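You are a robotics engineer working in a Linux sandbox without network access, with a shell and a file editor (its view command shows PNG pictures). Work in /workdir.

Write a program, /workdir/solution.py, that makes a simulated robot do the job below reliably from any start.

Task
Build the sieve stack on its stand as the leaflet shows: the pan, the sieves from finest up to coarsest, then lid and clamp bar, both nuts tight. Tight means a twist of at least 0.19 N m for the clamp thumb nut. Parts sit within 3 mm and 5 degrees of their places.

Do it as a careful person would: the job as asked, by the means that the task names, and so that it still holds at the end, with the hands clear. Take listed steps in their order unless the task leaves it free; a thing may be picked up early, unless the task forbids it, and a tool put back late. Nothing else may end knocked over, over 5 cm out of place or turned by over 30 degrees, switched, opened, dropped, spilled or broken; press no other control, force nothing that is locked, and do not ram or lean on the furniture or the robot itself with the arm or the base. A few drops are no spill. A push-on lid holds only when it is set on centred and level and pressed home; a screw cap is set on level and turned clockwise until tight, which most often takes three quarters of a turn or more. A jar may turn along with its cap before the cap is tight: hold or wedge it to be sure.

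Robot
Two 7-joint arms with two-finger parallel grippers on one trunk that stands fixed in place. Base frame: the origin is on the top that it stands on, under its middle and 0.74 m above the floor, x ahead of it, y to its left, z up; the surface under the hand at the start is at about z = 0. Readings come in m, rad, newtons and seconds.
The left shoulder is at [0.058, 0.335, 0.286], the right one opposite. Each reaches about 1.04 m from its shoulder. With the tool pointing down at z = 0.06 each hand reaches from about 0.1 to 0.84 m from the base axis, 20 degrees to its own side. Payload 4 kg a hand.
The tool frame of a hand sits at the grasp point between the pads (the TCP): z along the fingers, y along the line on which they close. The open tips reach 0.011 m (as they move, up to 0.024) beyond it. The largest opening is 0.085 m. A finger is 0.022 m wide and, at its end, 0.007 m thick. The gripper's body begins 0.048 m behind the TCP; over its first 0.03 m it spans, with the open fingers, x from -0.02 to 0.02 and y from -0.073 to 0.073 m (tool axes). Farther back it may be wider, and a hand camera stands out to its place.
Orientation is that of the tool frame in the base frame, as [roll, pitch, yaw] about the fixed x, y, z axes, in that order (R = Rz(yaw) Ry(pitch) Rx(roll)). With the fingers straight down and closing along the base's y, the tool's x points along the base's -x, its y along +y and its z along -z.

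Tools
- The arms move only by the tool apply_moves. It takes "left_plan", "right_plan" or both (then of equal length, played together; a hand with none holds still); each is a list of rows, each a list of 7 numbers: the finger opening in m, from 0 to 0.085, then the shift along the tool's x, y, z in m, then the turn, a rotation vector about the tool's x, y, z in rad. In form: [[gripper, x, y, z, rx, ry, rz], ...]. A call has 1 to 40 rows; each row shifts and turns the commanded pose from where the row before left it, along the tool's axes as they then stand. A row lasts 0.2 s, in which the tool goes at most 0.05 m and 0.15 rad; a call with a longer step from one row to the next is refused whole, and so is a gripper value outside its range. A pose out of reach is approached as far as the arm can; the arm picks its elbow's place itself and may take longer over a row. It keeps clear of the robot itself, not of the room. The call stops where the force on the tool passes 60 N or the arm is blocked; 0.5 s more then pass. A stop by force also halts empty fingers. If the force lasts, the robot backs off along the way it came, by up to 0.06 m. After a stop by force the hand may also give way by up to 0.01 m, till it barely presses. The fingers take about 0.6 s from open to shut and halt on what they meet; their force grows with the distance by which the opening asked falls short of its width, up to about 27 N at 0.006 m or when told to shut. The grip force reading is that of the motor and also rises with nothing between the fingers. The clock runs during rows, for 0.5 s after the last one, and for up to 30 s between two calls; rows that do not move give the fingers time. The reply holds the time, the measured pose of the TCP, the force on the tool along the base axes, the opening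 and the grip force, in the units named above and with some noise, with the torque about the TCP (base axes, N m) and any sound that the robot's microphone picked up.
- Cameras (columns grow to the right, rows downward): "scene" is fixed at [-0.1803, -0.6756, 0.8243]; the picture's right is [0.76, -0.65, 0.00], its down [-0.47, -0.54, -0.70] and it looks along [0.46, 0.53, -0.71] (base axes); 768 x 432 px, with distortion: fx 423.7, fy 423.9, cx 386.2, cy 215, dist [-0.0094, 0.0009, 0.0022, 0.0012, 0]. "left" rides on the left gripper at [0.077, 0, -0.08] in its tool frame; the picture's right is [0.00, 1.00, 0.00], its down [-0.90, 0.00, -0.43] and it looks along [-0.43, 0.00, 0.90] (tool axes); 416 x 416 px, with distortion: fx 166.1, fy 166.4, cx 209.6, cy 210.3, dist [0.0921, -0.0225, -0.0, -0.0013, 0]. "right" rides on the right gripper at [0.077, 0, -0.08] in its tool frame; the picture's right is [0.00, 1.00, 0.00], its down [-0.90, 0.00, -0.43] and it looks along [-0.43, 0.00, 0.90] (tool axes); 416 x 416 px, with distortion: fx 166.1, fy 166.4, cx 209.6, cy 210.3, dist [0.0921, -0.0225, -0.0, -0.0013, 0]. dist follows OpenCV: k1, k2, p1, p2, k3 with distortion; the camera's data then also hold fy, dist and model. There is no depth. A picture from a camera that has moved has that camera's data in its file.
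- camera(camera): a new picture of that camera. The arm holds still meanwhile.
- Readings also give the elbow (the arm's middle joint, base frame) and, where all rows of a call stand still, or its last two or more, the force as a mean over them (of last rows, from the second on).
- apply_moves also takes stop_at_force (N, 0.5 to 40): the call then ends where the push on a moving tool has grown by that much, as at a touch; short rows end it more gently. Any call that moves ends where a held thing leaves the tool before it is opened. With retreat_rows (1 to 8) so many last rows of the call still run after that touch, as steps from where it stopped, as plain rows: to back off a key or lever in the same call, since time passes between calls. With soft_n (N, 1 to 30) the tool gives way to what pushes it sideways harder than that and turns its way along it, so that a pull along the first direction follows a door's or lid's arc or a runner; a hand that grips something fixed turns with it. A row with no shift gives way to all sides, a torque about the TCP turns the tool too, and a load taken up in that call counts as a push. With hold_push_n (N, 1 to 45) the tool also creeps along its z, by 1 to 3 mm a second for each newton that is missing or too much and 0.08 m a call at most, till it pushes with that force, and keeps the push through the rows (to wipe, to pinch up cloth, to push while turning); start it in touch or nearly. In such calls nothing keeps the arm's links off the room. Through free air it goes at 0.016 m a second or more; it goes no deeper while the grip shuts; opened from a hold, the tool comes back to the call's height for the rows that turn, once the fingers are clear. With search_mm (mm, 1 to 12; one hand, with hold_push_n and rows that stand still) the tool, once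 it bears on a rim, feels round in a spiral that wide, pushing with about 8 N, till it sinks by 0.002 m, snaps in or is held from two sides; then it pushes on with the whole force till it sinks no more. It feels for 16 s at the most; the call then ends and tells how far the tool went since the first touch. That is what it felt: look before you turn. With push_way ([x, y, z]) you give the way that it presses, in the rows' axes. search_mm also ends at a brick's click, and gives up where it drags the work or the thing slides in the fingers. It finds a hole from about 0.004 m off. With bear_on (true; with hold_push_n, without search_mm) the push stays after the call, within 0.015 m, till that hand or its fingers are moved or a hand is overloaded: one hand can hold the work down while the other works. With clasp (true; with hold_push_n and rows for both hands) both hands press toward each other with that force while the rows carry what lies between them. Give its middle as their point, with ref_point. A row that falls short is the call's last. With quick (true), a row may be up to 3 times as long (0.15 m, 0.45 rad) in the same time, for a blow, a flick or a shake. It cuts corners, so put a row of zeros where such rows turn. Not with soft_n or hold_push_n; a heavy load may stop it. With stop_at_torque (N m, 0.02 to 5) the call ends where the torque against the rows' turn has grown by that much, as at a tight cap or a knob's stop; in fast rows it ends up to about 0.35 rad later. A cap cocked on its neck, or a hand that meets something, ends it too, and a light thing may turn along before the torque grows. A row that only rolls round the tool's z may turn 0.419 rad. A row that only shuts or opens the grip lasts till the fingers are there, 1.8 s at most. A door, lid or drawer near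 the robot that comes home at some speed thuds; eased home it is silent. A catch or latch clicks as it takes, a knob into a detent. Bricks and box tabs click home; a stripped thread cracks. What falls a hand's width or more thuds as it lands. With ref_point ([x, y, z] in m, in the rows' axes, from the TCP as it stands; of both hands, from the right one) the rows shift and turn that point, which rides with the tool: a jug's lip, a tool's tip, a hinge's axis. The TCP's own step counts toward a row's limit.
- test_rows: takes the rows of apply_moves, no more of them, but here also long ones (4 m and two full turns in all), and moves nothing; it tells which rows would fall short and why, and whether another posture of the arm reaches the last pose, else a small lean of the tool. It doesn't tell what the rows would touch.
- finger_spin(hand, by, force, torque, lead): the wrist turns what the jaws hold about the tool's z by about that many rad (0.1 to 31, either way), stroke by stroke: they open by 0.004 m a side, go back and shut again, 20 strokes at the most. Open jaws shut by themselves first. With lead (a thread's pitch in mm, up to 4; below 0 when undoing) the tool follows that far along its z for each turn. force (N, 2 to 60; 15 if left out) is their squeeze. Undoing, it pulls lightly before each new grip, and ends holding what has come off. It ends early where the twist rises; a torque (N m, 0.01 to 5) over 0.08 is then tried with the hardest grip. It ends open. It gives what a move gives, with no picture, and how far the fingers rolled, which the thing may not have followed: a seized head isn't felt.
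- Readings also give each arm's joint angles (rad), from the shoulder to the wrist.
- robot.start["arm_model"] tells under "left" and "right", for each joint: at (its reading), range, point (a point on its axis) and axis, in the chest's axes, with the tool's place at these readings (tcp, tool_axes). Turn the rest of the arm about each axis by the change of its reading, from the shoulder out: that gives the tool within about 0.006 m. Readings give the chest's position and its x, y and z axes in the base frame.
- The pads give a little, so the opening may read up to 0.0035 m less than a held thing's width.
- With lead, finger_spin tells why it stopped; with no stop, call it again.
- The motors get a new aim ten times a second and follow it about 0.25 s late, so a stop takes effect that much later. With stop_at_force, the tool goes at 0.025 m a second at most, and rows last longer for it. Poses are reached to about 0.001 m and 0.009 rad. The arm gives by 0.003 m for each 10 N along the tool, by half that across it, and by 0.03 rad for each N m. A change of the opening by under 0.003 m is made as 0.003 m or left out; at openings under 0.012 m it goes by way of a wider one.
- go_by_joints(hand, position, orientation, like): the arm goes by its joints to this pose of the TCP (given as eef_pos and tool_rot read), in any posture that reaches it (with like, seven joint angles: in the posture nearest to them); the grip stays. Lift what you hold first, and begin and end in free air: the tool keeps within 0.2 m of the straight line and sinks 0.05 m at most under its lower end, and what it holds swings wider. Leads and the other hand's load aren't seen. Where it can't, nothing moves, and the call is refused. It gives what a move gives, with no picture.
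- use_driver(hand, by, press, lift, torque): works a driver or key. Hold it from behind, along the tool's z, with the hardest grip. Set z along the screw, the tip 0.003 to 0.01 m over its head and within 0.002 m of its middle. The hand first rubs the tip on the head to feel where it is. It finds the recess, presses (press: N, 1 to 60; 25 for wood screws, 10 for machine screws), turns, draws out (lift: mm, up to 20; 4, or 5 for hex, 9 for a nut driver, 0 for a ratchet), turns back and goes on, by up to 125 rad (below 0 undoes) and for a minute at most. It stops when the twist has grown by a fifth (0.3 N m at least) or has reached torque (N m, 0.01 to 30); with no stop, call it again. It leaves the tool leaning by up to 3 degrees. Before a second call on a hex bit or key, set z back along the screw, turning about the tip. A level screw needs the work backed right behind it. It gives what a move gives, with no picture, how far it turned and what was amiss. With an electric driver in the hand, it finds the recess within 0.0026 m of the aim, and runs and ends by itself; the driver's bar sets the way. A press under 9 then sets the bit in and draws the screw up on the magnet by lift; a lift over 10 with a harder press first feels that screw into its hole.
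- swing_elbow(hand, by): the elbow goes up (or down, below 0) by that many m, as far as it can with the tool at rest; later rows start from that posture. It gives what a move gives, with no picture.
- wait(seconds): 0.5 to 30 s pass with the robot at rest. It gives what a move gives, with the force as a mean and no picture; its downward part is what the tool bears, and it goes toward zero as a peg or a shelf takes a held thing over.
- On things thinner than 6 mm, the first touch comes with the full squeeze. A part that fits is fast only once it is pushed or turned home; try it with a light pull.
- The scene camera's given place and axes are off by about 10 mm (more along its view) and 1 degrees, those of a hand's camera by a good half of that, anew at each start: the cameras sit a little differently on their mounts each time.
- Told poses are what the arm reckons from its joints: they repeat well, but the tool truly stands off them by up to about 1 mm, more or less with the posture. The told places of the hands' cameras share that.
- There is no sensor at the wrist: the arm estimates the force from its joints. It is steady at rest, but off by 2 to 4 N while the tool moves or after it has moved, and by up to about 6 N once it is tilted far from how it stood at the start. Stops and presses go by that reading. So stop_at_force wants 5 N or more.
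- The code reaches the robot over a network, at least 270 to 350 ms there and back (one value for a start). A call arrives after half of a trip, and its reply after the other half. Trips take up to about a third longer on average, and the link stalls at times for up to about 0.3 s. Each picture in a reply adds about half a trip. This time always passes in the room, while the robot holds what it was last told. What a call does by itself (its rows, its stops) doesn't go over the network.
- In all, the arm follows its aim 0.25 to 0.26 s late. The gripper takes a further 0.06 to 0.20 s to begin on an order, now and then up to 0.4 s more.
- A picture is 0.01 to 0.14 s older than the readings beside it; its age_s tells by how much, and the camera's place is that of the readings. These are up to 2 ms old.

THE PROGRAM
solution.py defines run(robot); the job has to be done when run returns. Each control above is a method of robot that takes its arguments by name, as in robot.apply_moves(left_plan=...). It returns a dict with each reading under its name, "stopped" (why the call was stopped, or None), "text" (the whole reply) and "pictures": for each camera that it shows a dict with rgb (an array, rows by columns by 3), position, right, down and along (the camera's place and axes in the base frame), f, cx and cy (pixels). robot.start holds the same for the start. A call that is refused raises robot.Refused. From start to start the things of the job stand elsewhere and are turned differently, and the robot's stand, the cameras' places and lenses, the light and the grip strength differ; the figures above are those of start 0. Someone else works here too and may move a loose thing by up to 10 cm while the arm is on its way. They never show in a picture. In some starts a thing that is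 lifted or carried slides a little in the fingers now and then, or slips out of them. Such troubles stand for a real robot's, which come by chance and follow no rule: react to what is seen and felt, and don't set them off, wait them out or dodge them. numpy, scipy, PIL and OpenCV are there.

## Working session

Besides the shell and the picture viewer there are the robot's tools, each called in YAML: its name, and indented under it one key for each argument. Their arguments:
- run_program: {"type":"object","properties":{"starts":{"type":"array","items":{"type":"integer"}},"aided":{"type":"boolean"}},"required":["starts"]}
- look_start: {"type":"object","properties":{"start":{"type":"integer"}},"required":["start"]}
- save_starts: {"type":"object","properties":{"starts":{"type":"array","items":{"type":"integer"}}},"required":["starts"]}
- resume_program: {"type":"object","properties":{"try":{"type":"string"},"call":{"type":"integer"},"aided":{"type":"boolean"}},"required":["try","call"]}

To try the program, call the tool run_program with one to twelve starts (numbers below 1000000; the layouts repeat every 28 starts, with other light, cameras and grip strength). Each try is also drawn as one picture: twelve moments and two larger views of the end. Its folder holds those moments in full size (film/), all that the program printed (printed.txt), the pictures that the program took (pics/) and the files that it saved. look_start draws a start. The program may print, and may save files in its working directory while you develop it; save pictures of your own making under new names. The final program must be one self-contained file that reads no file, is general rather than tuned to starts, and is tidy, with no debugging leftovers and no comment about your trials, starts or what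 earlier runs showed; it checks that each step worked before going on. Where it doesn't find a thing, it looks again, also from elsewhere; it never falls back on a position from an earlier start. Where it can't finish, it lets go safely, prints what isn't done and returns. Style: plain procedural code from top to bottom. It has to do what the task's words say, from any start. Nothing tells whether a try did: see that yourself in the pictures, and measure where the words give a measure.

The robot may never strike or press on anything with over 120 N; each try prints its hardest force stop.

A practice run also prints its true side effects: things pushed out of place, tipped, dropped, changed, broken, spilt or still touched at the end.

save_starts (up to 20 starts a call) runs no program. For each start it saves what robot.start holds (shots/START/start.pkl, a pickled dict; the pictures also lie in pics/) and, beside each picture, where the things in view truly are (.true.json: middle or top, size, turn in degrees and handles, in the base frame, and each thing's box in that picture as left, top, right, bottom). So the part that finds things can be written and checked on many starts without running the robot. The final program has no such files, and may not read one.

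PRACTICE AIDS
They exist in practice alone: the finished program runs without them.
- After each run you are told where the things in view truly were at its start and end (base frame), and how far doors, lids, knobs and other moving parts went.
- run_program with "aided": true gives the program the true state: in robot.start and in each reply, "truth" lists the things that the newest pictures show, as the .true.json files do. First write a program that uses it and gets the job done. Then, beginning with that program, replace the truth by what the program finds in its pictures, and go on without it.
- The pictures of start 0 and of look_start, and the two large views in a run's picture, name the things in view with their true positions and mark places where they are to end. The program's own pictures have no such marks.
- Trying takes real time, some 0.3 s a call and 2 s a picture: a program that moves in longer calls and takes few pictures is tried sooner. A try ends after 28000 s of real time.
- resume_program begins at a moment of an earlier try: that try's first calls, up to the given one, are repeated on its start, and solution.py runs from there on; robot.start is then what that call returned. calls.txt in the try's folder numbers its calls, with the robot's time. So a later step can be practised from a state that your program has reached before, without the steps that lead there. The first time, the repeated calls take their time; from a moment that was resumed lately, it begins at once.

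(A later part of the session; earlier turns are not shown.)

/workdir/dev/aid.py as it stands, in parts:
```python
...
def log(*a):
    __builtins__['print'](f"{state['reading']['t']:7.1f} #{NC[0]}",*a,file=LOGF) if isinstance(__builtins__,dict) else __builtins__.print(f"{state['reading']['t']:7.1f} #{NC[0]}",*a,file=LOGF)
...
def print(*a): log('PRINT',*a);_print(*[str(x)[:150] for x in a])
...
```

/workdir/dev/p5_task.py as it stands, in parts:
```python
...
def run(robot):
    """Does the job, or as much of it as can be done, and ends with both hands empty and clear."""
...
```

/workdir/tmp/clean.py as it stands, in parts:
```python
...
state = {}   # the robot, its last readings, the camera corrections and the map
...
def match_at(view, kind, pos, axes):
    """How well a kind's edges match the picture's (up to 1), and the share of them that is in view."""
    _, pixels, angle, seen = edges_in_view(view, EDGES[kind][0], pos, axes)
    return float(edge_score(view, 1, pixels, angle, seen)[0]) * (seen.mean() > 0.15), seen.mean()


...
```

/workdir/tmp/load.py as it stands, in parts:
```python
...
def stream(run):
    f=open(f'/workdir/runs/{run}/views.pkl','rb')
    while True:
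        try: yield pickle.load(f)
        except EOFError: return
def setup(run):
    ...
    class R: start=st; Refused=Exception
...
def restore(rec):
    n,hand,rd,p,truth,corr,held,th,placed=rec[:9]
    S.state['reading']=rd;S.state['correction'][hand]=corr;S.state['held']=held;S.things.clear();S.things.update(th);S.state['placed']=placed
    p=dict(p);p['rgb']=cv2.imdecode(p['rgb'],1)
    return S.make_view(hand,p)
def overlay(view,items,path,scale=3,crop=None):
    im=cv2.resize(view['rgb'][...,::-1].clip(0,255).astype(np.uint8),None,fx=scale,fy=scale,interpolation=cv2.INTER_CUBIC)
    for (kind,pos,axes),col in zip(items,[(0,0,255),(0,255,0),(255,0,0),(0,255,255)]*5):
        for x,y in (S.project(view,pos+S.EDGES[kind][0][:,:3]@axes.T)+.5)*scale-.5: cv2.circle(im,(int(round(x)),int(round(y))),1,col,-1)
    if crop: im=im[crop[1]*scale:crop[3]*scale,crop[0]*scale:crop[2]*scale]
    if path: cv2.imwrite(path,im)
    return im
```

run_program:
  starts: [64,65,66,67,68,69,70,72]
  aided: true

```text
start 64: the program ran to its end; ended at 1788 s after 813 calls; force stops 0; side effects: none; picture: runs/030_start64/film.png
truly, at the start (base frame, m): sieve stand middle [0.416, -0.022, 0.117], turned -90.0 degrees; receiver pan middle [0.418, -0.478, 0.014], turned 95.0 degrees; small test sieve middle [0.228, 0.164, 0.014], turned -97.0 degrees; small test sieve middle [0.407, -0.331, 0.014], turned -100.0 degrees; small test sieve middle [0.282, 0.333, 0.014], turned -6.0 degrees; small test sieve middle [0.221, -0.192, 0.014], turned -171.0 degrees; small test sieve middle [0.451, 0.369, 0.014], turned -131.0 degrees; small test sieve middle [0.252, -0.39, 0.014], turned -89.0 degrees; small test sieve middle [0.405, 0.192, 0.014], turned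 -91.0 degrees; small test sieve middle [0.39, -0.198, 0.014], turned -90.0 degrees; sieve lid middle [0.272, 0.484, 0.016], turned -168.0 degrees; clamp bar middle [0.191, -0.041, 0.006], turned 22.0 degrees; clamp thumb nut middle [0.196, 0.045, 0.008], turned -175.0 degrees; clamp thumb nut middle [0.12, -0.157, 0.008], turned -120.0 degrees; leaflet middle [0.64, -0.252, 0.133], turned -92.0 degrees
truly, at the end (base frame, m): sieve stand middle [0.416, -0.022, 0.117], turned -90.0 degrees; receiver pan middle [0.416, -0.022, 0.027], turned -169.0 degrees; small test sieve middle [0.416, -0.022, 0.047], turned -71.0 degrees; small test sieve middle [0.416, -0.022, 0.067], turned -59.0 degrees; small test sieve middle [0.417, -0.022, 0.087], turned -41.0 degrees; small test sieve middle [0.416, -0.021, 0.107], turned -38.0 degrees; small test sieve middle [0.416, -0.022, 0.127], turned 127.0 degrees; small test sieve middle [0.416, -0.022, 0.147], turned -154.0 degrees; small test sieve middle [0.416, -0.022, 0.167], turned -143.0 degrees; small test sieve middle [0.417, -0.021, 0.187], turned -80.0 degrees; sieve lid middle [0.416, -0.021, 0.209], turned 120.0 degrees; clamp bar middle [0.416, -0.021, 0.208], turned 91.0 degrees; clamp thumb nut middle [0.416, -0.11, 0.222], turned 97.0 degrees; clamp thumb nut middle [0.415, 0.066, 0.222], turned 121.0 degrees
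the white slipped out of the fingers; trying again
The stack is built and both nuts are tight.

start 65: the program ran to its end; ended at 1713 s after 859 calls; force stops 0; side effects: none; picture: runs/030_start65/film.png
truly, at the start (base frame, m): sieve stand middle [0.393, -0.019, 0.117], turned -91.0 degrees; receiver pan middle [0.358, -0.498, 0.014], turned 171.0 degrees; small test sieve middle [0.25, 0.178, 0.014], turned -90.0 degrees; small test sieve middle [0.387, -0.356, 0.014], turned -99.0 degrees; small test sieve middle [0.222, 0.319, 0.014], turned -107.0 degrees; small test sieve middle [0.147, -0.079, 0.014], turned 98.0 degrees; small test sieve middle [0.474, 0.321, 0.014], turned 178.0 degrees; small test sieve middle [0.177, -0.265, 0.014], turned -3.0 degrees; small test sieve middle [0.396, 0.189, 0.014], turned -93.0 degrees; small test sieve middle [0.365, -0.214, 0.014], turned -103.0 degrees; sieve lid middle [0.421, 0.485, 0.016], turned -97.0 degrees; clamp bar middle [0.283, -0.017, 0.006], turned -89.0 degrees; clamp thumb nut middle [0.142, 0.022, 0.008], turned -15.0 degrees; clamp thumb nut middle [0.21, 0.016, 0.008], turned -18.0 degrees; leaflet middle [0.61, -0.285, 0.133], turned -95.0 degrees
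truly, at the end (base frame, m): sieve stand middle [0.393, -0.019, 0.117], turned -91.0 degrees; receiver pan middle [0.393, -0.018, 0.027], turned -57.0 degrees; small test sieve middle [0.393, -0.018, 0.047], turned -71.0 degrees; small test sieve middle [0.393, -0.018, 0.067], turned -157.0 degrees; small test sieve middle [0.392, -0.018, 0.087], turned -90.0 degrees; small test sieve middle [0.392, -0.018, 0.107], turned 56.0 degrees; small test sieve middle [0.391, -0.017, 0.127], turned 94.0 degrees; small test sieve middle [0.393, -0.018, 0.147], turned 4.0 degrees; small test sieve middle [0.393, -0.018, 0.167], turned -143.0 degrees; small test sieve middle [0.393, -0.018, 0.187], turned -95.0 degrees; sieve lid middle [0.393, -0.018, 0.209], turned -173.0 degrees; clamp bar middle [0.393, -0.018, 0.208], turned -91.0 degrees; clamp thumb nut middle [0.391, -0.107, 0.222], turned -131.0 degrees; clamp thumb nut middle [0.395, 0.069, 0.222], turned -178.0 degrees
the white doesn't sit right; trying again
The stack is built and both nuts are tight.

start 66: the program ran to its end; ended at 1841 s after 846 calls; force stops 0; side effects: none; picture: runs/030_start66/film.png
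truly, at the start (base frame, m): sieve stand middle [0.42, -0.022, 0.117], turned 91.0 degrees; receiver pan middle [0.26, -0.529, 0.014], turned 161.0 degrees; small test sieve middle [0.156, 0.159, 0.014], turned -31.0 degrees; small test sieve middle [0.403, -0.362, 0.014], turned -114.0 degrees; small test sieve middle [0.186, 0.34, 0.014], turned 6.0 degrees; small test sieve middle [0.25, -0.198, 0.014], turned -90.0 degrees; small test sieve middle [0.511, 0.316, 0.014], turned -105.0 degrees; small test sieve middle [0.204, -0.36, 0.014], turned 64.0 degrees; small test sieve middle [0.369, 0.227, 0.014], turned 82.0 degrees; small test sieve middle [0.429, -0.209, 0.014], turned -93.0 degrees; sieve lid middle [0.257, 0.504, 0.016], turned -97.0 degrees; clamp bar middle [0.306, -0.006, 0.006], turned -89.0 degrees; clamp thumb nut middle [0.174, -0.001, 0.008], turned 79.0 degrees; clamp thumb nut middle [0.223, -0.098, 0.008], turned -166.0 degrees; leaflet middle [0.652, -0.281, 0.133], turned -81.0 degrees
truly, at the end (base frame, m): sieve stand middle [0.42, -0.022, 0.117], turned 91.0 degrees; receiver pan middle [0.42, -0.023, 0.027], turned 154.0 degrees; small test sieve middle [0.421, -0.023, 0.047], turned -25.0 degrees; small test sieve middle [0.421, -0.022, 0.067], turned 21.0 degrees; small test sieve middle [0.421, -0.022, 0.087], turned 12.0 degrees; small test sieve middle [0.421, -0.021, 0.107], turned -115.0 degrees; small test sieve middle [0.421, -0.021, 0.127], turned 171.0 degrees; small test sieve middle [0.421, -0.021, 0.147], turned 21.0 degrees; small test sieve middle [0.421, -0.022, 0.167], turned 16.0 degrees; small test sieve middle [0.421, -0.022, 0.187], turned -84.0 degrees; sieve lid middle [0.421, -0.022, 0.209], turned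 -171.0 degrees; clamp bar middle [0.42, -0.022, 0.208], turned -88.0 degrees; clamp thumb nut middle [0.422, -0.11, 0.222], turned -12.0 degrees; clamp thumb nut middle [0.418, 0.066, 0.222], turned 61.0 degrees
The stack is built and both nuts are tight.

start 67: the program ran to its end; ended at 1582 s after 754 calls; force stops 0; side effects: none; picture: runs/030_start67/film.png
truly, at the start (base frame, m): sieve stand middle [0.461, 0.07, 0.117], turned 4.0 degrees; receiver pan middle [0.96, -0.066, 0.014], turned -148.0 degrees; small test sieve middle [0.386, -0.218, 0.014], turned 173.0 degrees; small test sieve middle [0.782, 0.018, 0.014], turned -12.0 degrees; small test sieve middle [0.066, -0.152, 0.014], turned -56.0 degrees; small test sieve middle [0.553, -0.23, 0.014], turned -179.0 degrees; small test sieve middle [0.127, 0.023, 0.014], turned 4.0 degrees; small test sieve middle [0.736, -0.181, 0.014], turned 114.0 degrees; small test sieve middle [0.262, 0.038, 0.014], turned 3.0 degrees; small test sieve middle [0.648, 0.04, 0.014], turned 0.0 degrees; sieve lid middle [-0.018, 0.163, 0.016], turned -109.0 degrees; clamp bar middle [0.469, -0.048, 0.006], turned -3.0 degrees; clamp thumb nut middle [0.231, -0.232, 0.008], turned -32.0 degrees; clamp thumb nut middle [0.274, -0.161, 0.008], turned -110.0 degrees; leaflet middle [0.808, 0.266, 0.133], turned 3.0 degrees
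truly, at the end (base frame, m): sieve stand middle [0.461, 0.07, 0.117], turned 4.0 degrees; receiver pan middle [0.462, 0.071, 0.027], turned 158.0 degrees; small test sieve middle [0.462, 0.071, 0.047], turned 134.0 degrees; small test sieve middle [0.461, 0.07, 0.067], turned -23.0 degrees; small test sieve middle [0.461, 0.07, 0.087], turned 4.0 degrees; small test sieve middle [0.462, 0.071, 0.107], turned -51.0 degrees; small test sieve middle [0.462, 0.071, 0.127], turned 139.0 degrees; small test sieve middle [0.461, 0.071, 0.147], turned 132.0 degrees; small test sieve middle [0.462, 0.07, 0.167], turned 15.0 degrees; small test sieve middle [0.461, 0.071, 0.187], turned 21.0 degrees; sieve lid middle [0.462, 0.071, 0.209], turned -180.0 degrees; clamp bar middle [0.462, 0.07, 0.208], turned -176.0 degrees; clamp thumb nut middle [0.549, 0.076, 0.222], turned -158.0 degrees; clamp thumb nut middle [0.374, 0.064, 0.222], turned 175.0 degrees
the blue isn't where it was seen; trying again
The stack is built and both nuts are tight.

start 68: the program ran to its end; ended at 1870 s after 806 calls; force stops 0; side effects: none; picture: runs/030_start68/film.png
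truly, at the start (base frame, m): sieve stand middle [0.407, -0.009, 0.117], turned -93.0 degrees; small test sieve middle [0.132, 0.138, 0.014], turned 166.0 degrees; small test sieve middle [0.419, -0.354, 0.014], turned -111.0 degrees; small test sieve middle [0.195, 0.305, 0.014], turned -92.0 degrees; small test sieve middle [0.071, -0.181, 0.014], turned 87.0 degrees; small test sieve middle [0.468, 0.442, 0.014], turned 115.0 degrees; small test sieve middle [0.269, -0.35, 0.014], turned -92.0 degrees; small test sieve middle [0.479, 0.209, 0.014], turned -99.0 degrees; small test sieve middle [0.403, -0.206, 0.014], turned -84.0 degrees; sieve lid middle [0.2, 0.46, 0.016], turned 129.0 degrees; clamp bar middle [0.27, -0.064, 0.006], turned -80.0 degrees; clamp thumb nut middle [0.275, 0.2, 0.008], turned -58.0 degrees; clamp thumb nut middle [0.17, -0.313, 0.008], turned -147.0 degrees; leaflet middle [0.65, -0.201, 0.133], turned -82.0 degrees
truly, at the end (base frame, m): sieve stand middle [0.407, -0.009, 0.117], turned -93.0 degrees; receiver pan middle [0.408, -0.009, 0.027], turned -137.0 degrees; small test sieve middle [0.408, -0.008, 0.047], turned 160.0 degrees; small test sieve middle [0.408, -0.009, 0.067], turned 18.0 degrees; small test sieve middle [0.407, -0.009, 0.087], turned 171.0 degrees; small test sieve middle [0.407, -0.009, 0.107], turned 178.0 degrees; small test sieve middle [0.408, -0.009, 0.127], turned -2.0 degrees; small test sieve middle [0.408, -0.009, 0.147], turned -53.0 degrees; small test sieve middle [0.408, -0.009, 0.167], turned -149.0 degrees; small test sieve middle [0.408, -0.008, 0.187], turned -93.0 degrees; sieve lid middle [0.408, -0.008, 0.209], turned 97.0 degrees; clamp bar middle [0.407, -0.008, 0.208],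 turned -92.0 degrees; clamp thumb nut middle [0.403, -0.097, 0.222], turned 180.0 degrees; clamp thumb nut middle [0.412, 0.079, 0.222], turned 34.0 degrees
truly, parts that move: shop vacuum switch turns from -7 (shut) to 7 (open) degrees: -7 at the start, -7 to -7 on the way, -7 at the end
The stack is built and both nuts are tight.

start 69: the program ran to its end; ended at 1878 s after 793 calls; force stops 0; side effects: none; picture: runs/030_start69/film.png
truly, at the start (base frame, m): sieve stand middle [0.413, -0.215, 0.117], turned -90.0 degrees; receiver pan middle [0.188, -0.726, 0.014], turned -73.0 degrees; small test sieve middle [0.126, -0.102, 0.014], turned 153.0 degrees; small test sieve middle [0.436, -0.57, 0.014], turned -66.0 degrees; small test sieve middle [0.153, 0.079, 0.014], turned 110.0 degrees; small test sieve middle [0.197, -0.434, 0.014], turned 97.0 degrees; small test sieve middle [0.39, 0.244, 0.014], turned -91.0 degrees; small test sieve middle [0.282, -0.575, 0.014], turned -103.0 degrees; small test sieve middle [0.503, 0.043, 0.014], turned -155.0 degrees; small test sieve middle [0.443, -0.395, 0.014], turned -89.0 degrees; sieve lid middle [0.221, 0.267, 0.016], turned -48.0 degrees; clamp bar middle [0.293, -0.289, 0.006], turned -89.0 degrees; clamp thumb nut middle [0.2, -0.317, 0.008], turned -66.0 degrees; clamp thumb nut middle [0.124, -0.215, 0.008], turned -61.0 degrees; leaflet middle [0.629, -0.384, 0.133], turned -91.0 degrees
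truly, at the end (base frame, m): sieve stand middle [0.413, -0.215, 0.117], turned -90.0 degrees; receiver pan middle [0.413, -0.215, 0.027], turned 76.0 degrees; small test sieve middle [0.414, -0.214, 0.047], turned -54.0 degrees; small test sieve middle [0.413, -0.215, 0.067], turned -9.0 degrees; small test sieve middle [0.413, -0.214, 0.087], turned -53.0 degrees; small test sieve middle [0.413, -0.214, 0.107], turned -18.0 degrees; small test sieve middle [0.414, -0.215, 0.127], turned -108.0 degrees; small test sieve middle [0.414, -0.214, 0.147], turned 48.0 degrees; small test sieve middle [0.413, -0.214, 0.167], turned -147.0 degrees; small test sieve middle [0.413, -0.214, 0.187], turned -112.0 degrees; sieve lid middle [0.413, -0.214, 0.209], turned -108.0 degrees; clamp bar middle [0.413, -0.215, 0.208], turned -90.0 degrees; clamp thumb nut middle [0.413, -0.127, 0.222], turned 153.0 degrees; clamp thumb nut middle [0.412, -0.303, 0.222], turned -40.0 degrees
The stack is built and both nuts are tight.

start 70: the program ran to its end; ended at 1844 s after 853 calls; force stops 0; side effects: none; picture: runs/030_start70/film.png
truly, at the start (base frame, m): sieve stand middle [0.45, 0.222, 0.117], turned 2.0 degrees; receiver pan middle [0.416, -0.336, 0.014], turned -2.0 degrees; small test sieve middle [0.238, 0.297, 0.014], turned -178.0 degrees; small test sieve middle [0.42, -0.172, 0.014], turned 174.0 degrees; small test sieve middle [0.137, 0.563, 0.014], turned -108.0 degrees; small test sieve middle [0.244, 0.017, 0.014], turned -106.0 degrees; small test sieve middle [0.5, 0.546, 0.014], turned -76.0 degrees; small test sieve middle [0.262, -0.175, 0.014], turned -121.0 degrees; small test sieve middle [0.376, 0.367, 0.014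], turned -92.0 degrees; small test sieve middle [0.467, 0.071, 0.014], turned -93.0 degrees; sieve lid middle [0.284, 0.662, 0.016], turned -3.0 degrees; clamp bar middle [0.111, -0.039, 0.006], turned 77.0 degrees; clamp thumb nut middle [0.265, 0.157, 0.008], turned -33.0 degrees; clamp thumb nut middle [0.176, 0.148, 0.008], turned 146.0 degrees; leaflet middle [0.643, -0.129, 0.133], turned -92.0 degrees
truly, at the end (base frame, m): sieve stand middle [0.45, 0.222, 0.117], turned 2.0 degrees; receiver pan middle [0.45, 0.221, 0.027], turned -160.0 degrees; small test sieve middle [0.451, 0.222, 0.047], turned 158.0 degrees; small test sieve middle [0.451, 0.222, 0.067], turned -180.0 degrees; small test sieve middle [0.451, 0.222, 0.087], turned -79.0 degrees; small test sieve middle [0.45, 0.221, 0.107], turned -47.0 degrees; small test sieve middle [0.451, 0.222, 0.127], turned -106.0 degrees; small test sieve middle [0.45, 0.222, 0.147], turned -59.0 degrees; small test sieve middle [0.45, 0.222, 0.167], turned -69.0 degrees; small test sieve middle [0.45, 0.222, 0.187], turned -69.0 degrees; sieve lid middle [0.45, 0.222, 0.209], turned -75.0 degrees; clamp bar middle [0.451, 0.222, 0.208], turned -177.0 degrees; clamp thumb nut middle [0.362, 0.218, 0.222], turned -135.0 degrees; clamp thumb nut middle [0.538, 0.225, 0.222], turned 61.0 degrees
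the purple isn't where it was seen; trying again
the white isn't where it was seen; trying again
the white found nothing to rest on; trying again
The stack is built and both nuts are tight.

start 72: the program ran to its end; ended at 1690 s after 763 calls; force stops 0; side effects: none; picture: runs/030_start72/film.png
truly, at the start (base frame, m): sieve stand middle [0.389, 0.061, 0.117], turned 4.0 degrees; receiver pan middle [0.824, -0.111, 0.014], turned -12.0 degrees; small test sieve middle [0.169, -0.134, 0.014], turned 7.0 degrees; small test sieve middle [0.783, 0.117, 0.014], turned 81.0 degrees; small test sieve middle [0.026, -0.212, 0.014], turned -93.0 degrees; small test sieve middle [0.458, -0.207, 0.014], turned -39.0 degrees; small test sieve middle [0.009, 0.144, 0.014], turned -8.0 degrees; small test sieve middle [0.615, -0.133, 0.014], turned 12.0 degrees; small test sieve middle [0.148, 0.156, 0.014], turned 0.0 degrees; small test sieve middle [0.618, 0.057, 0.014], turned 43.0 degrees; sieve lid middle [-0.162, -0.053, 0.016], turned 130.0 degrees; clamp bar middle [0.351, -0.067, 0.006], turned 0.0 degrees; clamp thumb nut middle [0.137, 0.025, 0.008], turned 88.0 degrees; clamp thumb nut middle [0.265, -0.151, 0.008], turned -132.0 degrees; leaflet middle [0.653, 0.305, 0.133], turned 0.0 degrees
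truly, at the end (base frame, m): sieve stand middle [0.389, 0.061, 0.117], turned 4.0 degrees; receiver pan middle [0.389, 0.062, 0.027], turned 23.0 degrees; small test sieve middle [0.389, 0.061, 0.047], turned 53.0 degrees; small test sieve middle [0.389, 0.061, 0.067], turned 146.0 degrees; small test sieve middle [0.389, 0.061, 0.087], turned 69.0 degrees; small test sieve middle [0.389, 0.061, 0.107], turned 30.0 degrees; small test sieve middle [0.389, 0.061, 0.127], turned -76.0 degrees; small test sieve middle [0.389, 0.062, 0.147], turned -2.0 degrees; small test sieve middle [0.389, 0.061, 0.167], turned -48.0 degrees; small test sieve middle [0.389, 0.061, 0.187], turned 69.0 degrees; sieve lid middle [0.389, 0.061, 0.209], turned 104.0 degrees; clamp bar middle [0.389, 0.061, 0.208], turned 4.0 degrees; clamp thumb nut middle [0.477, 0.067, 0.222], turned -86.0 degrees; clamp thumb nut middle [0.301, 0.055, 0.222], turned 158.0 degrees
the yellow slipped out of the fingers; trying again
The stack is built and both nuts are tight.
```

```bash
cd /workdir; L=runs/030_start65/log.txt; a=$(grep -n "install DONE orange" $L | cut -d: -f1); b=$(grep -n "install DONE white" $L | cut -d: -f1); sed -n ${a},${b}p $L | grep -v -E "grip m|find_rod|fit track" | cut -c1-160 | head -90
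```

```text
  546.4 #285 install DONE orange cpu 1.9
  555.5 #290    fit find_top ring d [-0.  -0.9  0. ] r [0. 0. 0.] m 0.98 seen 1.00 err [-0.9 -1.2 -0.5] tilt 0
  560.4 #294 measure_stand left [ 0.3925 -0.0197  0.    ] 1.5483 cpu 0.2
  574.6 #304    fit take_hold ring d [-0.3  0.   0. ] r [0. 0. 0.] m 0.84 seen 0.60 err [-0.2 -1.1 -0.5] tilt 0
  576.7 #305 pick_up black left hold 0 lean 0.0 w 0.0053 off [0.0004 0.0515 0.0361] q [-0.1   0.52 -0.    1.9  -0.    0.72  0.1 ] cpu 0.3
  583.5 #310    fit find_top ring d [0.1 0.  0. ] r [0. 0. 0.] m 0.97 seen 1.00 err [-0.9 -1.2 -0.5] tilt 0
  594.0 #314 lower False at [ 0.3927 -0.0195  0.1274] - aim [ 1.  -0.1  0.4] F [-0.2 -1.  -1.8] cpu 0.0
  595.7 #317 line_up [-0.22  0.2   0.27] [-0.0007  0.0014 -0.0007] F [-0.7 -0.7 -2. ] cpu 0.2
  599.0 #318    touch
  599.0 #318 lower True at [ 0.392  -0.0194  0.1145] - aim [0.4 0.  8.5] F [ 0.1 -0.1  0.8] cpu 0.0
  602.8 #324 line_up [ 0.01 -0.43 -0.35] [-0.0025 -0.0026 -0.0012] F [ 0.7 -0.4 -1. ] cpu 0.2
  604.6 #326    fit check_seat ring d [ 0.  -0.5  0.3] r [-0.    -0.003 -0.011] m 0.89 seen 0.74 err [-0.5 -1.1 -0.2] tilt 0
  607.1 #327 install DONE black cpu 1.9
  609.7 #329    fit find_top ring d [0.1 0.3 0. ] r [0. 0. 0.] m 0.69 seen 1.00 err [-0.4 -0.9 -0.5] tilt 0
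  615.2 #333 measure_stand left [ 0.3926 -0.0197  0.    ] 1.5487 cpu 0.2
  628.3 #342    fit take_hold ring d [-0.   0.2  0. ] r [0. 0. 0.] m 0.80 seen 0.60 err [-0.5 -0.1 -0.5] tilt 0
  630.3 #343 pick_up green left hold 0 lean 0.0 w 0.0048 off [0.0002 0.0515 0.0359] q [ 1.29  0.88  0.    1.15 -0.    1.11  0.02] cpu 0.3
  636.5 #346    fit find_top ring d [-0.5  0.1  0. ] r [0. 0. 0.] m 0.74 seen 1.00 err [-0.9 -0.8 -0.5] tilt 0
  646.1 #350 lower False at [ 0.3905 -0.0192  0.1462] - aim [-1.8  0.5 -0.8] F [-1.1 -0.6 -0.8] cpu 0.0
  649.4 #355 line_up [ 0.04 -0.3   0.18] [ 0.0036 -0.0039 -0.0012] F [ 0.   0.7 -1.8] cpu 0.3
  652.9 #356    touch
  652.9 #356 lower True at [ 0.3925 -0.0196  0.1341] - aim [0.2 0.2 8.1] F [-0.3 -1.3 -0.5] cpu 0.0
  652.9 #358 line_up [-0.31 -0.21 -0.39] [-0.0016  0.0012 -0.0014] F [-0.3 -1.3 -0.5] cpu 0.1
  655.5 #360    fit check_seat ring d [-0.5 -0.3  0.1] r [-0.001  0.003  0.036] m 0.86 seen 0.73 err [-0.9 -1.  -0.4] tilt 0
  658.0 #361 install DONE green cpu 1.7
  660.8 #363    fit find_top ring d [-0.1  0.   0. ] r [0. 0. 0.] m 0.89 seen 1.00 err [-1.  -1.  -0.5] tilt 0
  665.8 #367 measure_stand left [ 0.3927 -0.0198  0.    ] 1.5475 cpu 0.3
  682.6 #378    fit take_hold ring d [-1.   0.3  0. ] r [0. 0. 0.] m 0.91 seen 0.60 err [-0.3 -0.5 -0.5] tilt 0
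  684.7 #379 pick_up white left hold 0 lean 0.0 w 0.0036 off [0.0005 0.0515 0.0366] q [ 0.26  0.43  0.    2.08 -0.    0.63  0.  ] cpu 0.3
  692.5 #383    fit find_top ring d [0.1 0.2 0. ] r [0. 0. 0.] m 0.90 seen 1.00 err [-0.8 -0.8 -0.5] tilt 0
  701.5 #387 lower False at [ 0.3909 -0.0191  0.167 ] - aim [-1.4  0.7 -0. ] F [ 0.1 -1.8 -2.9] cpu 0.0
  701.5 #388 SLID white [1.3 2.7 5.3] [-0.142 -0.115  0.006] m 0.59 0.71 err [ 0.1 -3.4 -6.3] tilt 0
  706.6 #394 line_up [-0.38 -0.15  0.33] [0.0028 0.0031 0.0025] F [ 0.9  0.4 -1.9] cpu 0.4
  710.1 #395    touch
  710.1 #395 lower True at [ 0.3919 -0.0195  0.1546] - aim [-0.5  0.3  8.6] F [-0.3 -0.1  2. ] cpu 0.0
  710.1 #396 SLID white [ 0.3 -0.2 -2.6] [-0.006 -0.003 -0.001] m 0.38 0.66 err [ 0.8 -3.9 -4.7] tilt 8
  711.8 #398 SLID white [-0.5  0.5  2.5] [-0.005 -0.002 -0.001] m 0.34 0.63 err [-0.  -4.  -6.1] tilt 10
  716.6 #404 line_up [ 0.45 -0.46  0.04] [ 0.004  -0.0062  0.0024] F [ 0.3  2.1 -1.5] cpu 0.4
  720.1 #405    touch
  720.1 #405 lower True at [ 0.392  -0.0197  0.1548] - aim [-0.3  0.1  8.8] F [-0.5  0.6  1. ] cpu 0.0
  720.1 #406 SLID white [ 0.2 -0.2 -2.3] [-0.003  0.003 -0.   ] m 0.38 0.68 err [ 0.8 -3.5 -4.7] tilt 9
  721.7 #408 SLID white [-0.9  0.7  2.9] [-0.01  -0.021 -0.001] m 0.36 0.72 err [ 0.6 -4.1 -6.4] tilt 10
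  723.4 #410 line_up [ 0.34  0.04 -0.03] [0.0007 0.0038 0.0028] F [-0.8  0.  -0.9] cpu 0.2
  726.5 #411    touch
  726.5 #411 lower True at [ 0.3945 -0.0191  0.1562] - aim [ 0.6  0.7 10.2] F [ 0.9 -1.1  1.4] cpu 0.0
  726.5 #412 SLID white [ 0.4  0.2 -0.8] [-0.009  0.005 -0.001] m 0.47 0.68 err [-0.1 -3.4 -6.5] tilt 10
  728.1 #414 SLID white [-0.6  0.5  1.6] [-0.008 -0.017 -0.001] m 0.48 0.64 err [ 0.  -3.9 -7.8] tilt 11
  733.2 #420 line_up [-0.2  -0.32 -0.18] [-0.0007 -0.007   0.0026] F [ 1.   1.5 -0.8] cpu 0.4
  736.6 #421    touch
  736.6 #421 lower True at [ 0.3934 -0.0189  0.1555] - aim [ 0.3 -0.4  9.5] F [0.8 0.3 1. ] cpu 0.0
  736.6 #422 SLID white [ 0.4  0.1 -1.6] [-0.011  0.012 -0.001] m 0.37 0.69 err [-0.2 -3.7 -6.3] tilt 11
  738.2 #424 SLID white [-0.8  0.5  2.2] [-0.004 -0.019 -0.001] m 0.41 0.69 err [-0.2 -4.4 -8.2] tilt 12
  739.8 #426 line_up [-0.19 -0.43  0.1 ] [-0.0026  0.0063 -0.0004] F [-1.7  0.4 -1.4] cpu 0.2
  743.1 #427    touch
  743.1 #427 lower True at [ 0.3914 -0.0183  0.1558] - aim [-0.2  0.2  9.8] F [ 0.1 -0.4  1.1] cpu 0.0
  743.1 #428 SLID white [ 0.2  0.2 -1.3] [-0.013  0.007 -0.002] m 0.36 0.72 err [ 0.1 -4.4 -7.7] tilt 12
  744.8 #430 SLID white [-0.4 -0.1  1.3] [ 0.009 -0.015  0.001] m 0.42 0.60 err [-0.3 -4.3 -8.3] tilt 13
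  749.6 #436 line_up [-0.41 -0.26 -0.01] [-0.0022  0.0055  0.0002] F [-1.1  0.  -0.8] cpu 0.3
  752.8 #437    touch
  752.8 #437 lower True at [ 0.3907 -0.0195  0.1561] - aim [-0.2  0.3 10.1] F [0.7 1.5 0.4] cpu 0.0
  752.8 #438 SLID white [ 0.1  0.  -1.5] [-0.009 -0.004 -0.001] m 0.39 0.63 err [-0.4 -3.7 -7.5] tilt 12
  754.5 #440 SLID white [-0.3 -0.   1.6] [ 0.009 -0.001  0.002] m 0.51 0.74 err [-0.  -3.7 -8.8] tilt 14
  759.4 #446 line_up [ 0.95 -0.2   0.11] [-0.0021 -0.0022  0.0051] F [-0.3 -1.2 -0.9] cpu 0.3
  762.9 #447    touch
  762.9 #447 lower True at [ 0.3914 -0.0218  0.1525] - aim [-0.3 -0.7  6.5] F [0.  0.1 0.6] cpu 0.0
  762.9 #448 SLID white [ 0.4  0.2 -1.8] [-0.013  0.009 -0.002] m 0.35 0.67 err [ 0.2 -3.9 -7.5] tilt 12
  765.2 #451 SLID white [-0.4  0.2  2.1] [ 0.007 -0.004  0.001] m 0.42 0.60 err [ 0.2 -4.3 -9.2] tilt 14
  768.4 #455 line_up [ 0.66 -0.66 -0.06] [-0.0035 -0.      0.003 ] F [-1.1  1.1 -2.5] cpu 0.4
  770.4 #457    fit check_seat ring d [ 5.  -1.4  2.6] r [-0.007 -0.031  0.001] m 0.66 seen 0.76 err [ 2.3 -4.1 -1.9] tilt 10
  770.4 #457 install RAISED the white doesn't sit right
  770.4 #457 PRINT the white doesn't sit right; trying again
  780.5 #463    fit lies_on_stack ring d [ 6.1 -1.8  2.4] r [-0.009 -0.01   0.038] m 0.72 seen 0.83 err [ 3.7 -4.5 -2.1] tilt 10
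  782.6 #464 lies_on_stack white True cpu 0.3
  794.9 #473    fit take_hold ring d [-0.7  1.9  0. ] r [0. 0. 0.] m 0.19 seen 0.60 err [-0.7  1.7 -5.1] tilt 0
  794.9 #473 SLID white [ 2.3  0.2 -4.9] [-0.011 -0.002  0.   ] m 0.19 0.74 err [ 0.  -0.5 -0.6] tilt 0
  797.2 #474 pick_up white left hold 0 lean 0.0 w 0.0048 off [0.0005 0.0517 0.0327] q [ 0.72  0.48  0.    1.25 -0.    1.41  0.48] cpu 0.3
  799.3 #476    fit find_top ring d [-3.7  2.6  0. ] r [0. 0. 0.] m 0.89 seen 1.00 err [-0.5 -1.2 -0.5] tilt 0
  800.9 #478    fit find_top ring d [-0.   0.1  0. ] r [0. 0. 0.] m 0.90 seen 1.00 err [-0.5 -1.1 -0.5] tilt 0
  805.7 #482 measure_stand left [ 0.3925 -0.0196  0.    ] 1.5479 cpu 0.2
  807.8 #484 SLID white [-0.  -0.1  0. ] [0.006 0.004 0.   ] m 0.51 0.59 err [-0.4 -1.1  0.3] tilt 0
  814.2 #486 lower False at [ 0.3921 -0.0179  0.1649] - aim [ 0.5  1.1 -2.1] F [ 0.2 -0.2 -1.1] cpu 0.0
  815.8 #489 line_up [ 0.28 -0.19  0.41] [-0.002  -0.0005  0.0046] F [-0.3 -0.6 -1. ] cpu 0.2
  818.7 #490    touch
  818.7 #490 lower True at [ 0.3927 -0.02    0.1613] - aim [ 1.1 -0.9 15.3] F [-0.1 -0.1 -0.7] cpu 0.0
  820.3 #493 line_up [-0.01  0.13  1.6 ] [-0.0033  0.0014  0.004 ] F [-0.4 -0.3 -3.3] cpu 0.1
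  823.0 #494    touch
  823.0 #494 lower True at [ 0.3924 -0.0188  0.1614] - aim [ 0.8  0.3 15.4] F [-0.6 -0.7  0.6] cpu 0.0
  826.3 #499 line_up [-0.35 -0.3   0.3 ] [0.0014 0.0009 0.0021] F [-0.9 -0.5 -3.6] cpu 0.2
  829.1 #500    touch
  829.1 #500 lower True at [ 0.3932 -0.0193  0.1615] - aim [ 0.1 -0.2 15.5] F [0.2 0.1 0.4] cpu 0.0
```

```bash
cd /workdir && L=runs/030_start70/log.txt; a=$(grep -n "white isn't where" $L | head -1 | cut -d: -f1); b=$(grep -n "install DONE white" $L | cut -d: -f1); sed -n ${a},${b}p $L | grep -v -E "find_rod" | cut -c1-160 | head -60
```

```text
  738.9 #392 pick_up RAISED the white isn't where it was seen
  738.9 #392 install RAISED the white isn't where it was seen
  738.9 #392 PRINT the white isn't where it was seen; trying again
  809.1 #421 find_again white [0.3754 0.3723 0.    ] cpu 5.6
  814.6 #423    fit find_top ring d [ 0.1 -0.   0. ] r [0. 0. 0.] m 0.94 seen 1.00 err [ 0.5  0.3 -0.5] tilt 0
  819.8 #427 measure_stand left [0.451  0.2218 0.    ] 0.0400 cpu 0.2
  826.5 #431    fit track ring d [ 1.8 -5.4  0. ] r [0. 0. 0.] m 0.65 seen 0.90 err [ 1.2 -0.1 -0.5] tilt 0
  826.5 #431    fit track ring d [ 3.8 -5.8 -0.3] r [-0.049  0.139 -0.012] m 0.72 seen 0.90 err [ 5.   0.1 -1. ] tilt 0
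  829.9 #433    fit track ring d [-0.3  0.   0. ] r [0. 0. 0.] m 0.84 seen 0.78 err [ 0.9 -0.1 -0.5] tilt 0
  835.1 #437    fit take_hold ring d [-0.3  0.2  0. ] r [0. 0. 0.] m 0.63 seen 0.60 err [ 0.5  0.  -0.5] tilt 0
  835.1 #437 SLID white [-0.2  0.   0.6] [-0.002 -0.002  0.   ] m 0.63 0.84 err [ 0.4  0.1 -1.6] tilt 0
  837.1 #438 pick_up white left hold 0 lean 0.0 w 0.0049 off [0.0003 0.0515 0.0359] q [-0.25  0.41 -0.    2.11 -0.    0.62  0.77] cpu 0.3
  844.8 #442    fit find_top ring d [ 0.3 -0.1  0. ] r [0. 0. 0.] m 0.92 seen 1.00 err [ 0.8  0.3 -0.5] tilt 0
  847.0 #444    grip m 0.48 err [ 0.1 -0.1 -0.3] tilt 1
  853.5 #446 lower False at [0.4511 0.2223 0.1665] - aim [ 0.2  0.2 -0.5] F [-0.3  1.2 -1.4] cpu 0.0
  853.5 #447 SLID white [ 0.3  1.6 21.1] [-0.079 -0.071  0.003] m 0.43 0.66 err [ 2.6 -0.3 10.8] tilt 0
  855.6 #449 SLID white [-0.2  0.  -0.1] [-0.001  0.056 -0.   ] m 0.42 0.56 err [  2.5   0.6 -21.3] tilt 7
  857.3 #451    grip m 0.52 err [  1.6   0.4 -21.2] tilt 5
  859.0 #453    grip m 0.52 err [  1.2   1.  -21.4] tilt 5
  859.0 #453 line_up [ 0.32 -0.12 -0.43] [-0.0025  0.0002  0.0039] F [-0.3  0.  -0.9] cpu 0.4
  862.7 #454 lower False at [0.4508 0.2219 0.1458] - aim [-0.1 -0.2 -0.2] F [ 0.4 -1.6 -0.4] cpu 0.0
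  862.7 #454 install RAISED the white found nothing to rest on
  862.7 #454 PRINT the white found nothing to rest on; trying again
  868.9 #458    grip m 0.56 err [  1.1  -0.6 -21.4] tilt 1
  871.0 #459 lower False at [0.4598 0.3991 0.0313] - aim [-0.2 -0.9  1.3] F [-1.6 -1.3  0.4] cpu 0.0
  874.6 #460 lower False at [ 0.4593  0.4014 -0.0092] - aim [-0.7  1.4 -1.2] F [ 0.2 -1.9  0.2] cpu 0.0
  877.1 #462 put_back  cpu 0.4
  889.1 #468 find_again white [0.4612 0.3987 0.    ] cpu 1.1
  893.5 #470    fit find_top ring d [-0.1  0.1  0. ] r [0. 0. 0.] m 0.92 seen 1.00 err [ 0.7  0.4 -0.5] tilt 0
  898.5 #474 measure_stand left [0.4509 0.2221 0.    ] 0.0403 cpu 0.2
  904.4 #478    fit track ring d [-1.8  3.6  0. ] r [0. 0. 0.] m 0.80 seen 0.89 err [ 0.4  0.3 -0.5] tilt 0
  907.7 #480    fit track ring d [0.2 0.1 0. ] r [0. 0. 0.] m 0.88 seen 0.78 err [ 0.5  0.5 -0.5] tilt 0
  912.9 #484    fit take_hold ring d [1.  0.3 0. ] r [0. 0. 0.] m 0.90 seen 0.60 err [ 0.7  0.1 -0.5] tilt 0
  912.9 #484    grip m 0.90 err [ 0.7  0.1 -1. ] tilt 0
  915.1 #485 pick_up white left hold 0 lean 0.0 w 0.0046 off [0.0004 0.0515 0.0361] q [-0.3   0.5   0.    1.94 -0.    0.7   0.03] cpu 0.3
  922.0 #490    fit find_top ring d [ 0.2 -0.1  0. ] r [0. 0. 0.] m 0.92 seen 1.00 err [ 0.8  0.3 -0.5] tilt 0
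  924.2 #492    grip m 0.49 err [ 0.8  0.1 -0.6] tilt 0
  930.7 #494 lower False at [0.4504 0.2222 0.1665] - aim [-0.4 -0.  -0.5] F [-0.6 -0.7 -1.3] cpu 0.0
  930.7 #495    grip m 0.51 err [ 1.1 -0.6 -0.3] tilt 0
  932.4 #497    grip m 0.54 err [ 0.7 -0.5 -0.5] tilt 0
  932.4 #497 line_up [-0.14  0.27  0.52] [-0.0025  0.0016 -0.0026] F [-0.4 -0.6 -1.4] cpu 0.2
  935.8 #498    touch
  935.8 #498 lower True at [0.4501 0.2222 0.1539] - aim [-0.7 -0.   7.9] F [-1.6 -0.7 -0.2] cpu 0.0
  935.8 #499    grip m 0.65 err [ 0.5  0.1 -1.2] tilt 0
  935.8 #500    grip m 0.50 err [ 0.6  0.2 -1.2] tilt 0
  935.8 #500 line_up [-0.22  0.18 -0.51] [ 0.0026 -0.0011 -0.0016] F [-1.6 -0.7 -0.2] cpu 0.1
  938.4 #502    fit check_seat ring d [-0.4  0.2 -0. ] r [-0.002  0.002  0.015] m 0.58 seen 0.75 err [ 0.5 -0.7  0.5] tilt 0
  940.8 #503 install DONE white cpu 1.7
```

```bash
cd /workdir/tmp && cat > g3.py <<'E'
from load import *
ims=[]
for a in sys.argv[1:]:
    run,*W=a.split(':');W=[int(w) for w in W];setup(run)
    for rec in stream(run):
        if rec[0] in W:
            v=restore(rec);h=S.state['held'];pos,R=v['tool'];it=[(h['kind'],pos+R@h['offset'],R@h['axes'])]
            im=overlay(v,it,None,2);cv2.putText(im,f"{run[4:]} {rec[0]} {S.match_at(v,*it[0])[0]:.2f}",(5,25),0,.8,(0,0,255),2);ims.append(im[:620])
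while len(ims)%2: ims.append(ims[0]*0)
cv2.imwrite('o.png',np.vstack([np.hstack(ims[i:i+2]) for i in range(0,len(ims),2)]))
E
python g3.py 030_start65:385:388 030_start70:444:447 | tail -3; cd ..; grep -h SLID runs/0{16,17,18,27,29,30}_*/log.txt | wc -l; grep SLID runs/0{16,17,18,27,29,30}_*/log.txt | python -c "
import sys,re,numpy as np
for l in sys.stdin:
    m=re.search(r'runs/(\w+)/log.txt: *\S+ #(\d+) SLID (.*?) \[(.*?)\] \[(.*?)\] m (\S+) (\S+)(?: err \[(.*?)\] tilt (\d+))?',l)
    d=np.array(m[4].split(),float);r=np.array(m[5].split(),float)
    if (np.abs(d).max()>2.5 or np.abs(r).max()>.04) and not (m[1]=='030_start65' and int(m[2])>390): print(m[1][:3]+m[1][9:],m[2],m[3],d,r,m[6],m[7],'err',m[8],m[9])
" | head -60
```

```text
317
0160 595 second nut [-1.3  0.1 -0.5] [-0.003 -0.083  0.001] 0.53 0.84 err 1.7 0.7 0.6 7
01618 599 bar [-3.2 -0.  -1.1] [ 0.001 -0.038 -0.002] 0.31 0.41 err 0.1 0.7 2.9 0
01618 604 bar [3.2 0.  1. ] [-0.002  0.036  0.002] 0.22 0.54 err -1.   0.  -0.8 0
01622 326 black [-0.9 -0.1  1.1] [ 0.007 -0.045 -0.001] 0.30 0.83 err  0.7  0.  -0.6 3
01626 465 lid [-1.4  0.1  1.7] [-0.003 -0.072  0.001] 0.42 0.94 err  0.5 -1.2 -0.8 5
0169 287 orange [0.1 0.2 3.3] [-0.01  -0.002  0.   ] 0.31 0.95 err -0.6  0.   0.4 0
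0169 321 black [1.6 0.2 3.3] [-0.01   0.094 -0.002] 0.37 0.86 err -0.1  0.6 -0.2 6
0169 531 bar [ 2.2  0.1 -3.8] [-0.009  0.031 -0.002] 0.79 0.91 err 0.8 0.8 4.2 0
0169 540 bar [-2.5  0.   6.6] [-0.001 -0.121 -0.   ] 0.36 0.94 err 0.  0.1 2.  6
01711 103 pan [ 0.8  0.4 -2.6] [-0.012 -0.003 -0.012] 0.57 0.89 err  0.7 -0.3  0.4 2
01713 262 orange [-2.   0.3  2.5] [-0.014 -0.097  0.003] 0.52 0.91 err  0.5 -0.1 -0.3 6
01713 513 bar [ 1.7  0.2 -3.3] [-0.012 -0.016 -0.008] 0.76 0.86 err -0.2 -0.9  3.  1
01725 330 black [-0.2 -0.1  2.8] [ 0.004 -0.006 -0.   ] 0.38 0.85 err  0.4  0.6 -0.4 0
01725 333 black [0.  0.2 5.3] [-0.007 -0.001  0.   ] 0.22 0.87 err -0.6  0.3 -0.9 1
01727 190 yellow [0.1 0.1 4.9] [-0.002  0.    -0.   ] 0.34 0.95 err -0.3  0.3 -0.6 0
01727 536 bar [-0.1 -0.1  2.9] [0.011 0.006 0.   ] 0.55 0.86 err 0.5 0.3 0.5 0
01831 262 blue [ 6.2  0.7 -6.5] [-0.027  0.08  -0.006] 0.41 0.91 err  0.6 -0.3  0.6 6
01831 541 bar [ 0.4 -0.1  1.1] [ 0.014 -0.047 -0.   ] 0.63 0.96 err 0.8 0.2 2.  4
01831 715 second nut [ 0.7 -0.6  3.1] [0.058 0.212 0.   ] 0.60 0.84 err  0.5  1.3 -3.2 179
01831 769 second nut [ 0.9 -0.6  2.9] [0.057 0.222 0.   ] 0.61 0.86 err  0.2  1.6 -3.7 179
01831 839 second nut [ 0.7 -0.5  2.7] [ 0.043  0.194 -0.001] 0.60 0.82 err  0.4  1.9 -3.5 180
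01831 879 second nut [ 1.  -0.5  3. ] [ 0.047  0.23  -0.002] 0.58 0.83 err  0.2  1.6 -2.8 180
01842 279 orange [0.6 0.3 4.4] [-0.015  0.015 -0.   ] 0.27 0.90 err 0.4 0.4 0.  1
02735 311 orange [0.2 0.1 3. ] [-0.005 -0.005 -0.   ] 0.54 0.93 err  0.4 -0.3 -1.7 0
02749 149 purple [0.2 0.1 4.1] [-0.004 -0.006 -0.   ] 0.34 0.88 err  0.3  0.3 -0.  0
02749 218 blue [0.5 0.2 6.2] [-0.008  0.001  0.   ] 0.28 0.91 err 0.5 0.6 0.3 1
02749 256 orange [0.1 0.  3.6] [-0.001  0.001  0.   ] 0.48 0.89 err  0.1 -0.   1.1 0
02750 497 bar [ 1.6 -0.3 -3.2] [ 0.018 -0.032  0.012] 0.87 0.96 err -0.5  0.4  3.2 0
02958 543 bar [-0.1 -0.1  2.7] [ 0.009 -0.004  0.   ] 0.53 0.81 err -0.3  0.3  1.2 0
02959 385 black [0.1 0.3 3.1] [-0.013  0.006  0.   ] 0.21 0.84 err -0.9  0.4 -0.6 0
02959 459 white [-0.1  0.   8.2] [ 0.001  0.005 -0.   ] 0.10 0.85 err -0.2 -0.7 -1.2 1
02959 668 second nut [-1.   0.1  0.3] [-0.011 -0.112  0.003] 0.40 0.64 err -0.5  0.3 -0.4 11
02962 245 blue [0.1 0.1 3.1] [-0.004 -0.005 -0.   ] 0.37 0.93 err -0.3  0.4 -1.  0
02963 476 red [0.2 0.1 3.8] [-0.007 -0.001 -0.   ] 0.37 0.86 err 1.4 0.7 1.3 0
03064 106 pan [0.1 0.1 3.6] [-0.005  0.002 -0.   ] 0.28 0.86 err -0.1 -1.3 -1.2 1
03064 583 first nut [-0.2  0.2  2.7] [-0.02  0.01  0.  ] 0.54 0.82 err  0.9 -0.1 -0.7 0
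03065 116 pan [-0.9 -0.   7.4] [ 0.002 -0.017  0.   ] 0.23 0.91 err -0.4  0.  -0.9 1
03065 119 pan [-0.2 -1.7  9.2] [0.065 0.    0.002] 0.16 0.89 err -0.  -0.5 -2.3 5
03065 388 white [1.3 2.7 5.3] [-0.142 -0.115  0.006] 0.59 0.71 err  0.1 -3.4 -6.3 0
03067 104 pan [-1.   0.4 -3.7] [-0.012 -0.038 -0.012] 0.56 0.92 err  0.9  0.4 -0.1 2
03067 532 bar [1.  0.1 1.2] [-0.007  0.042  0.001] 0.48 0.90 err 0.5 0.  0.7 3
03068 304 black [-0.4  0.3  7. ] [-0.017 -0.01   0.   ] 0.20 0.83 err  0.6  0.9 -1.  1
03070 447 white [ 0.3  1.6 21.1] [-0.079 -0.071  0.003] 0.43 0.66 err  2.6 -0.3 10.8 0
03070 449 white [-0.2  0.  -0.1] [-0.001  0.056 -0.   ] 0.42 0.56 err   2.5   0.6 -21.3 7
```

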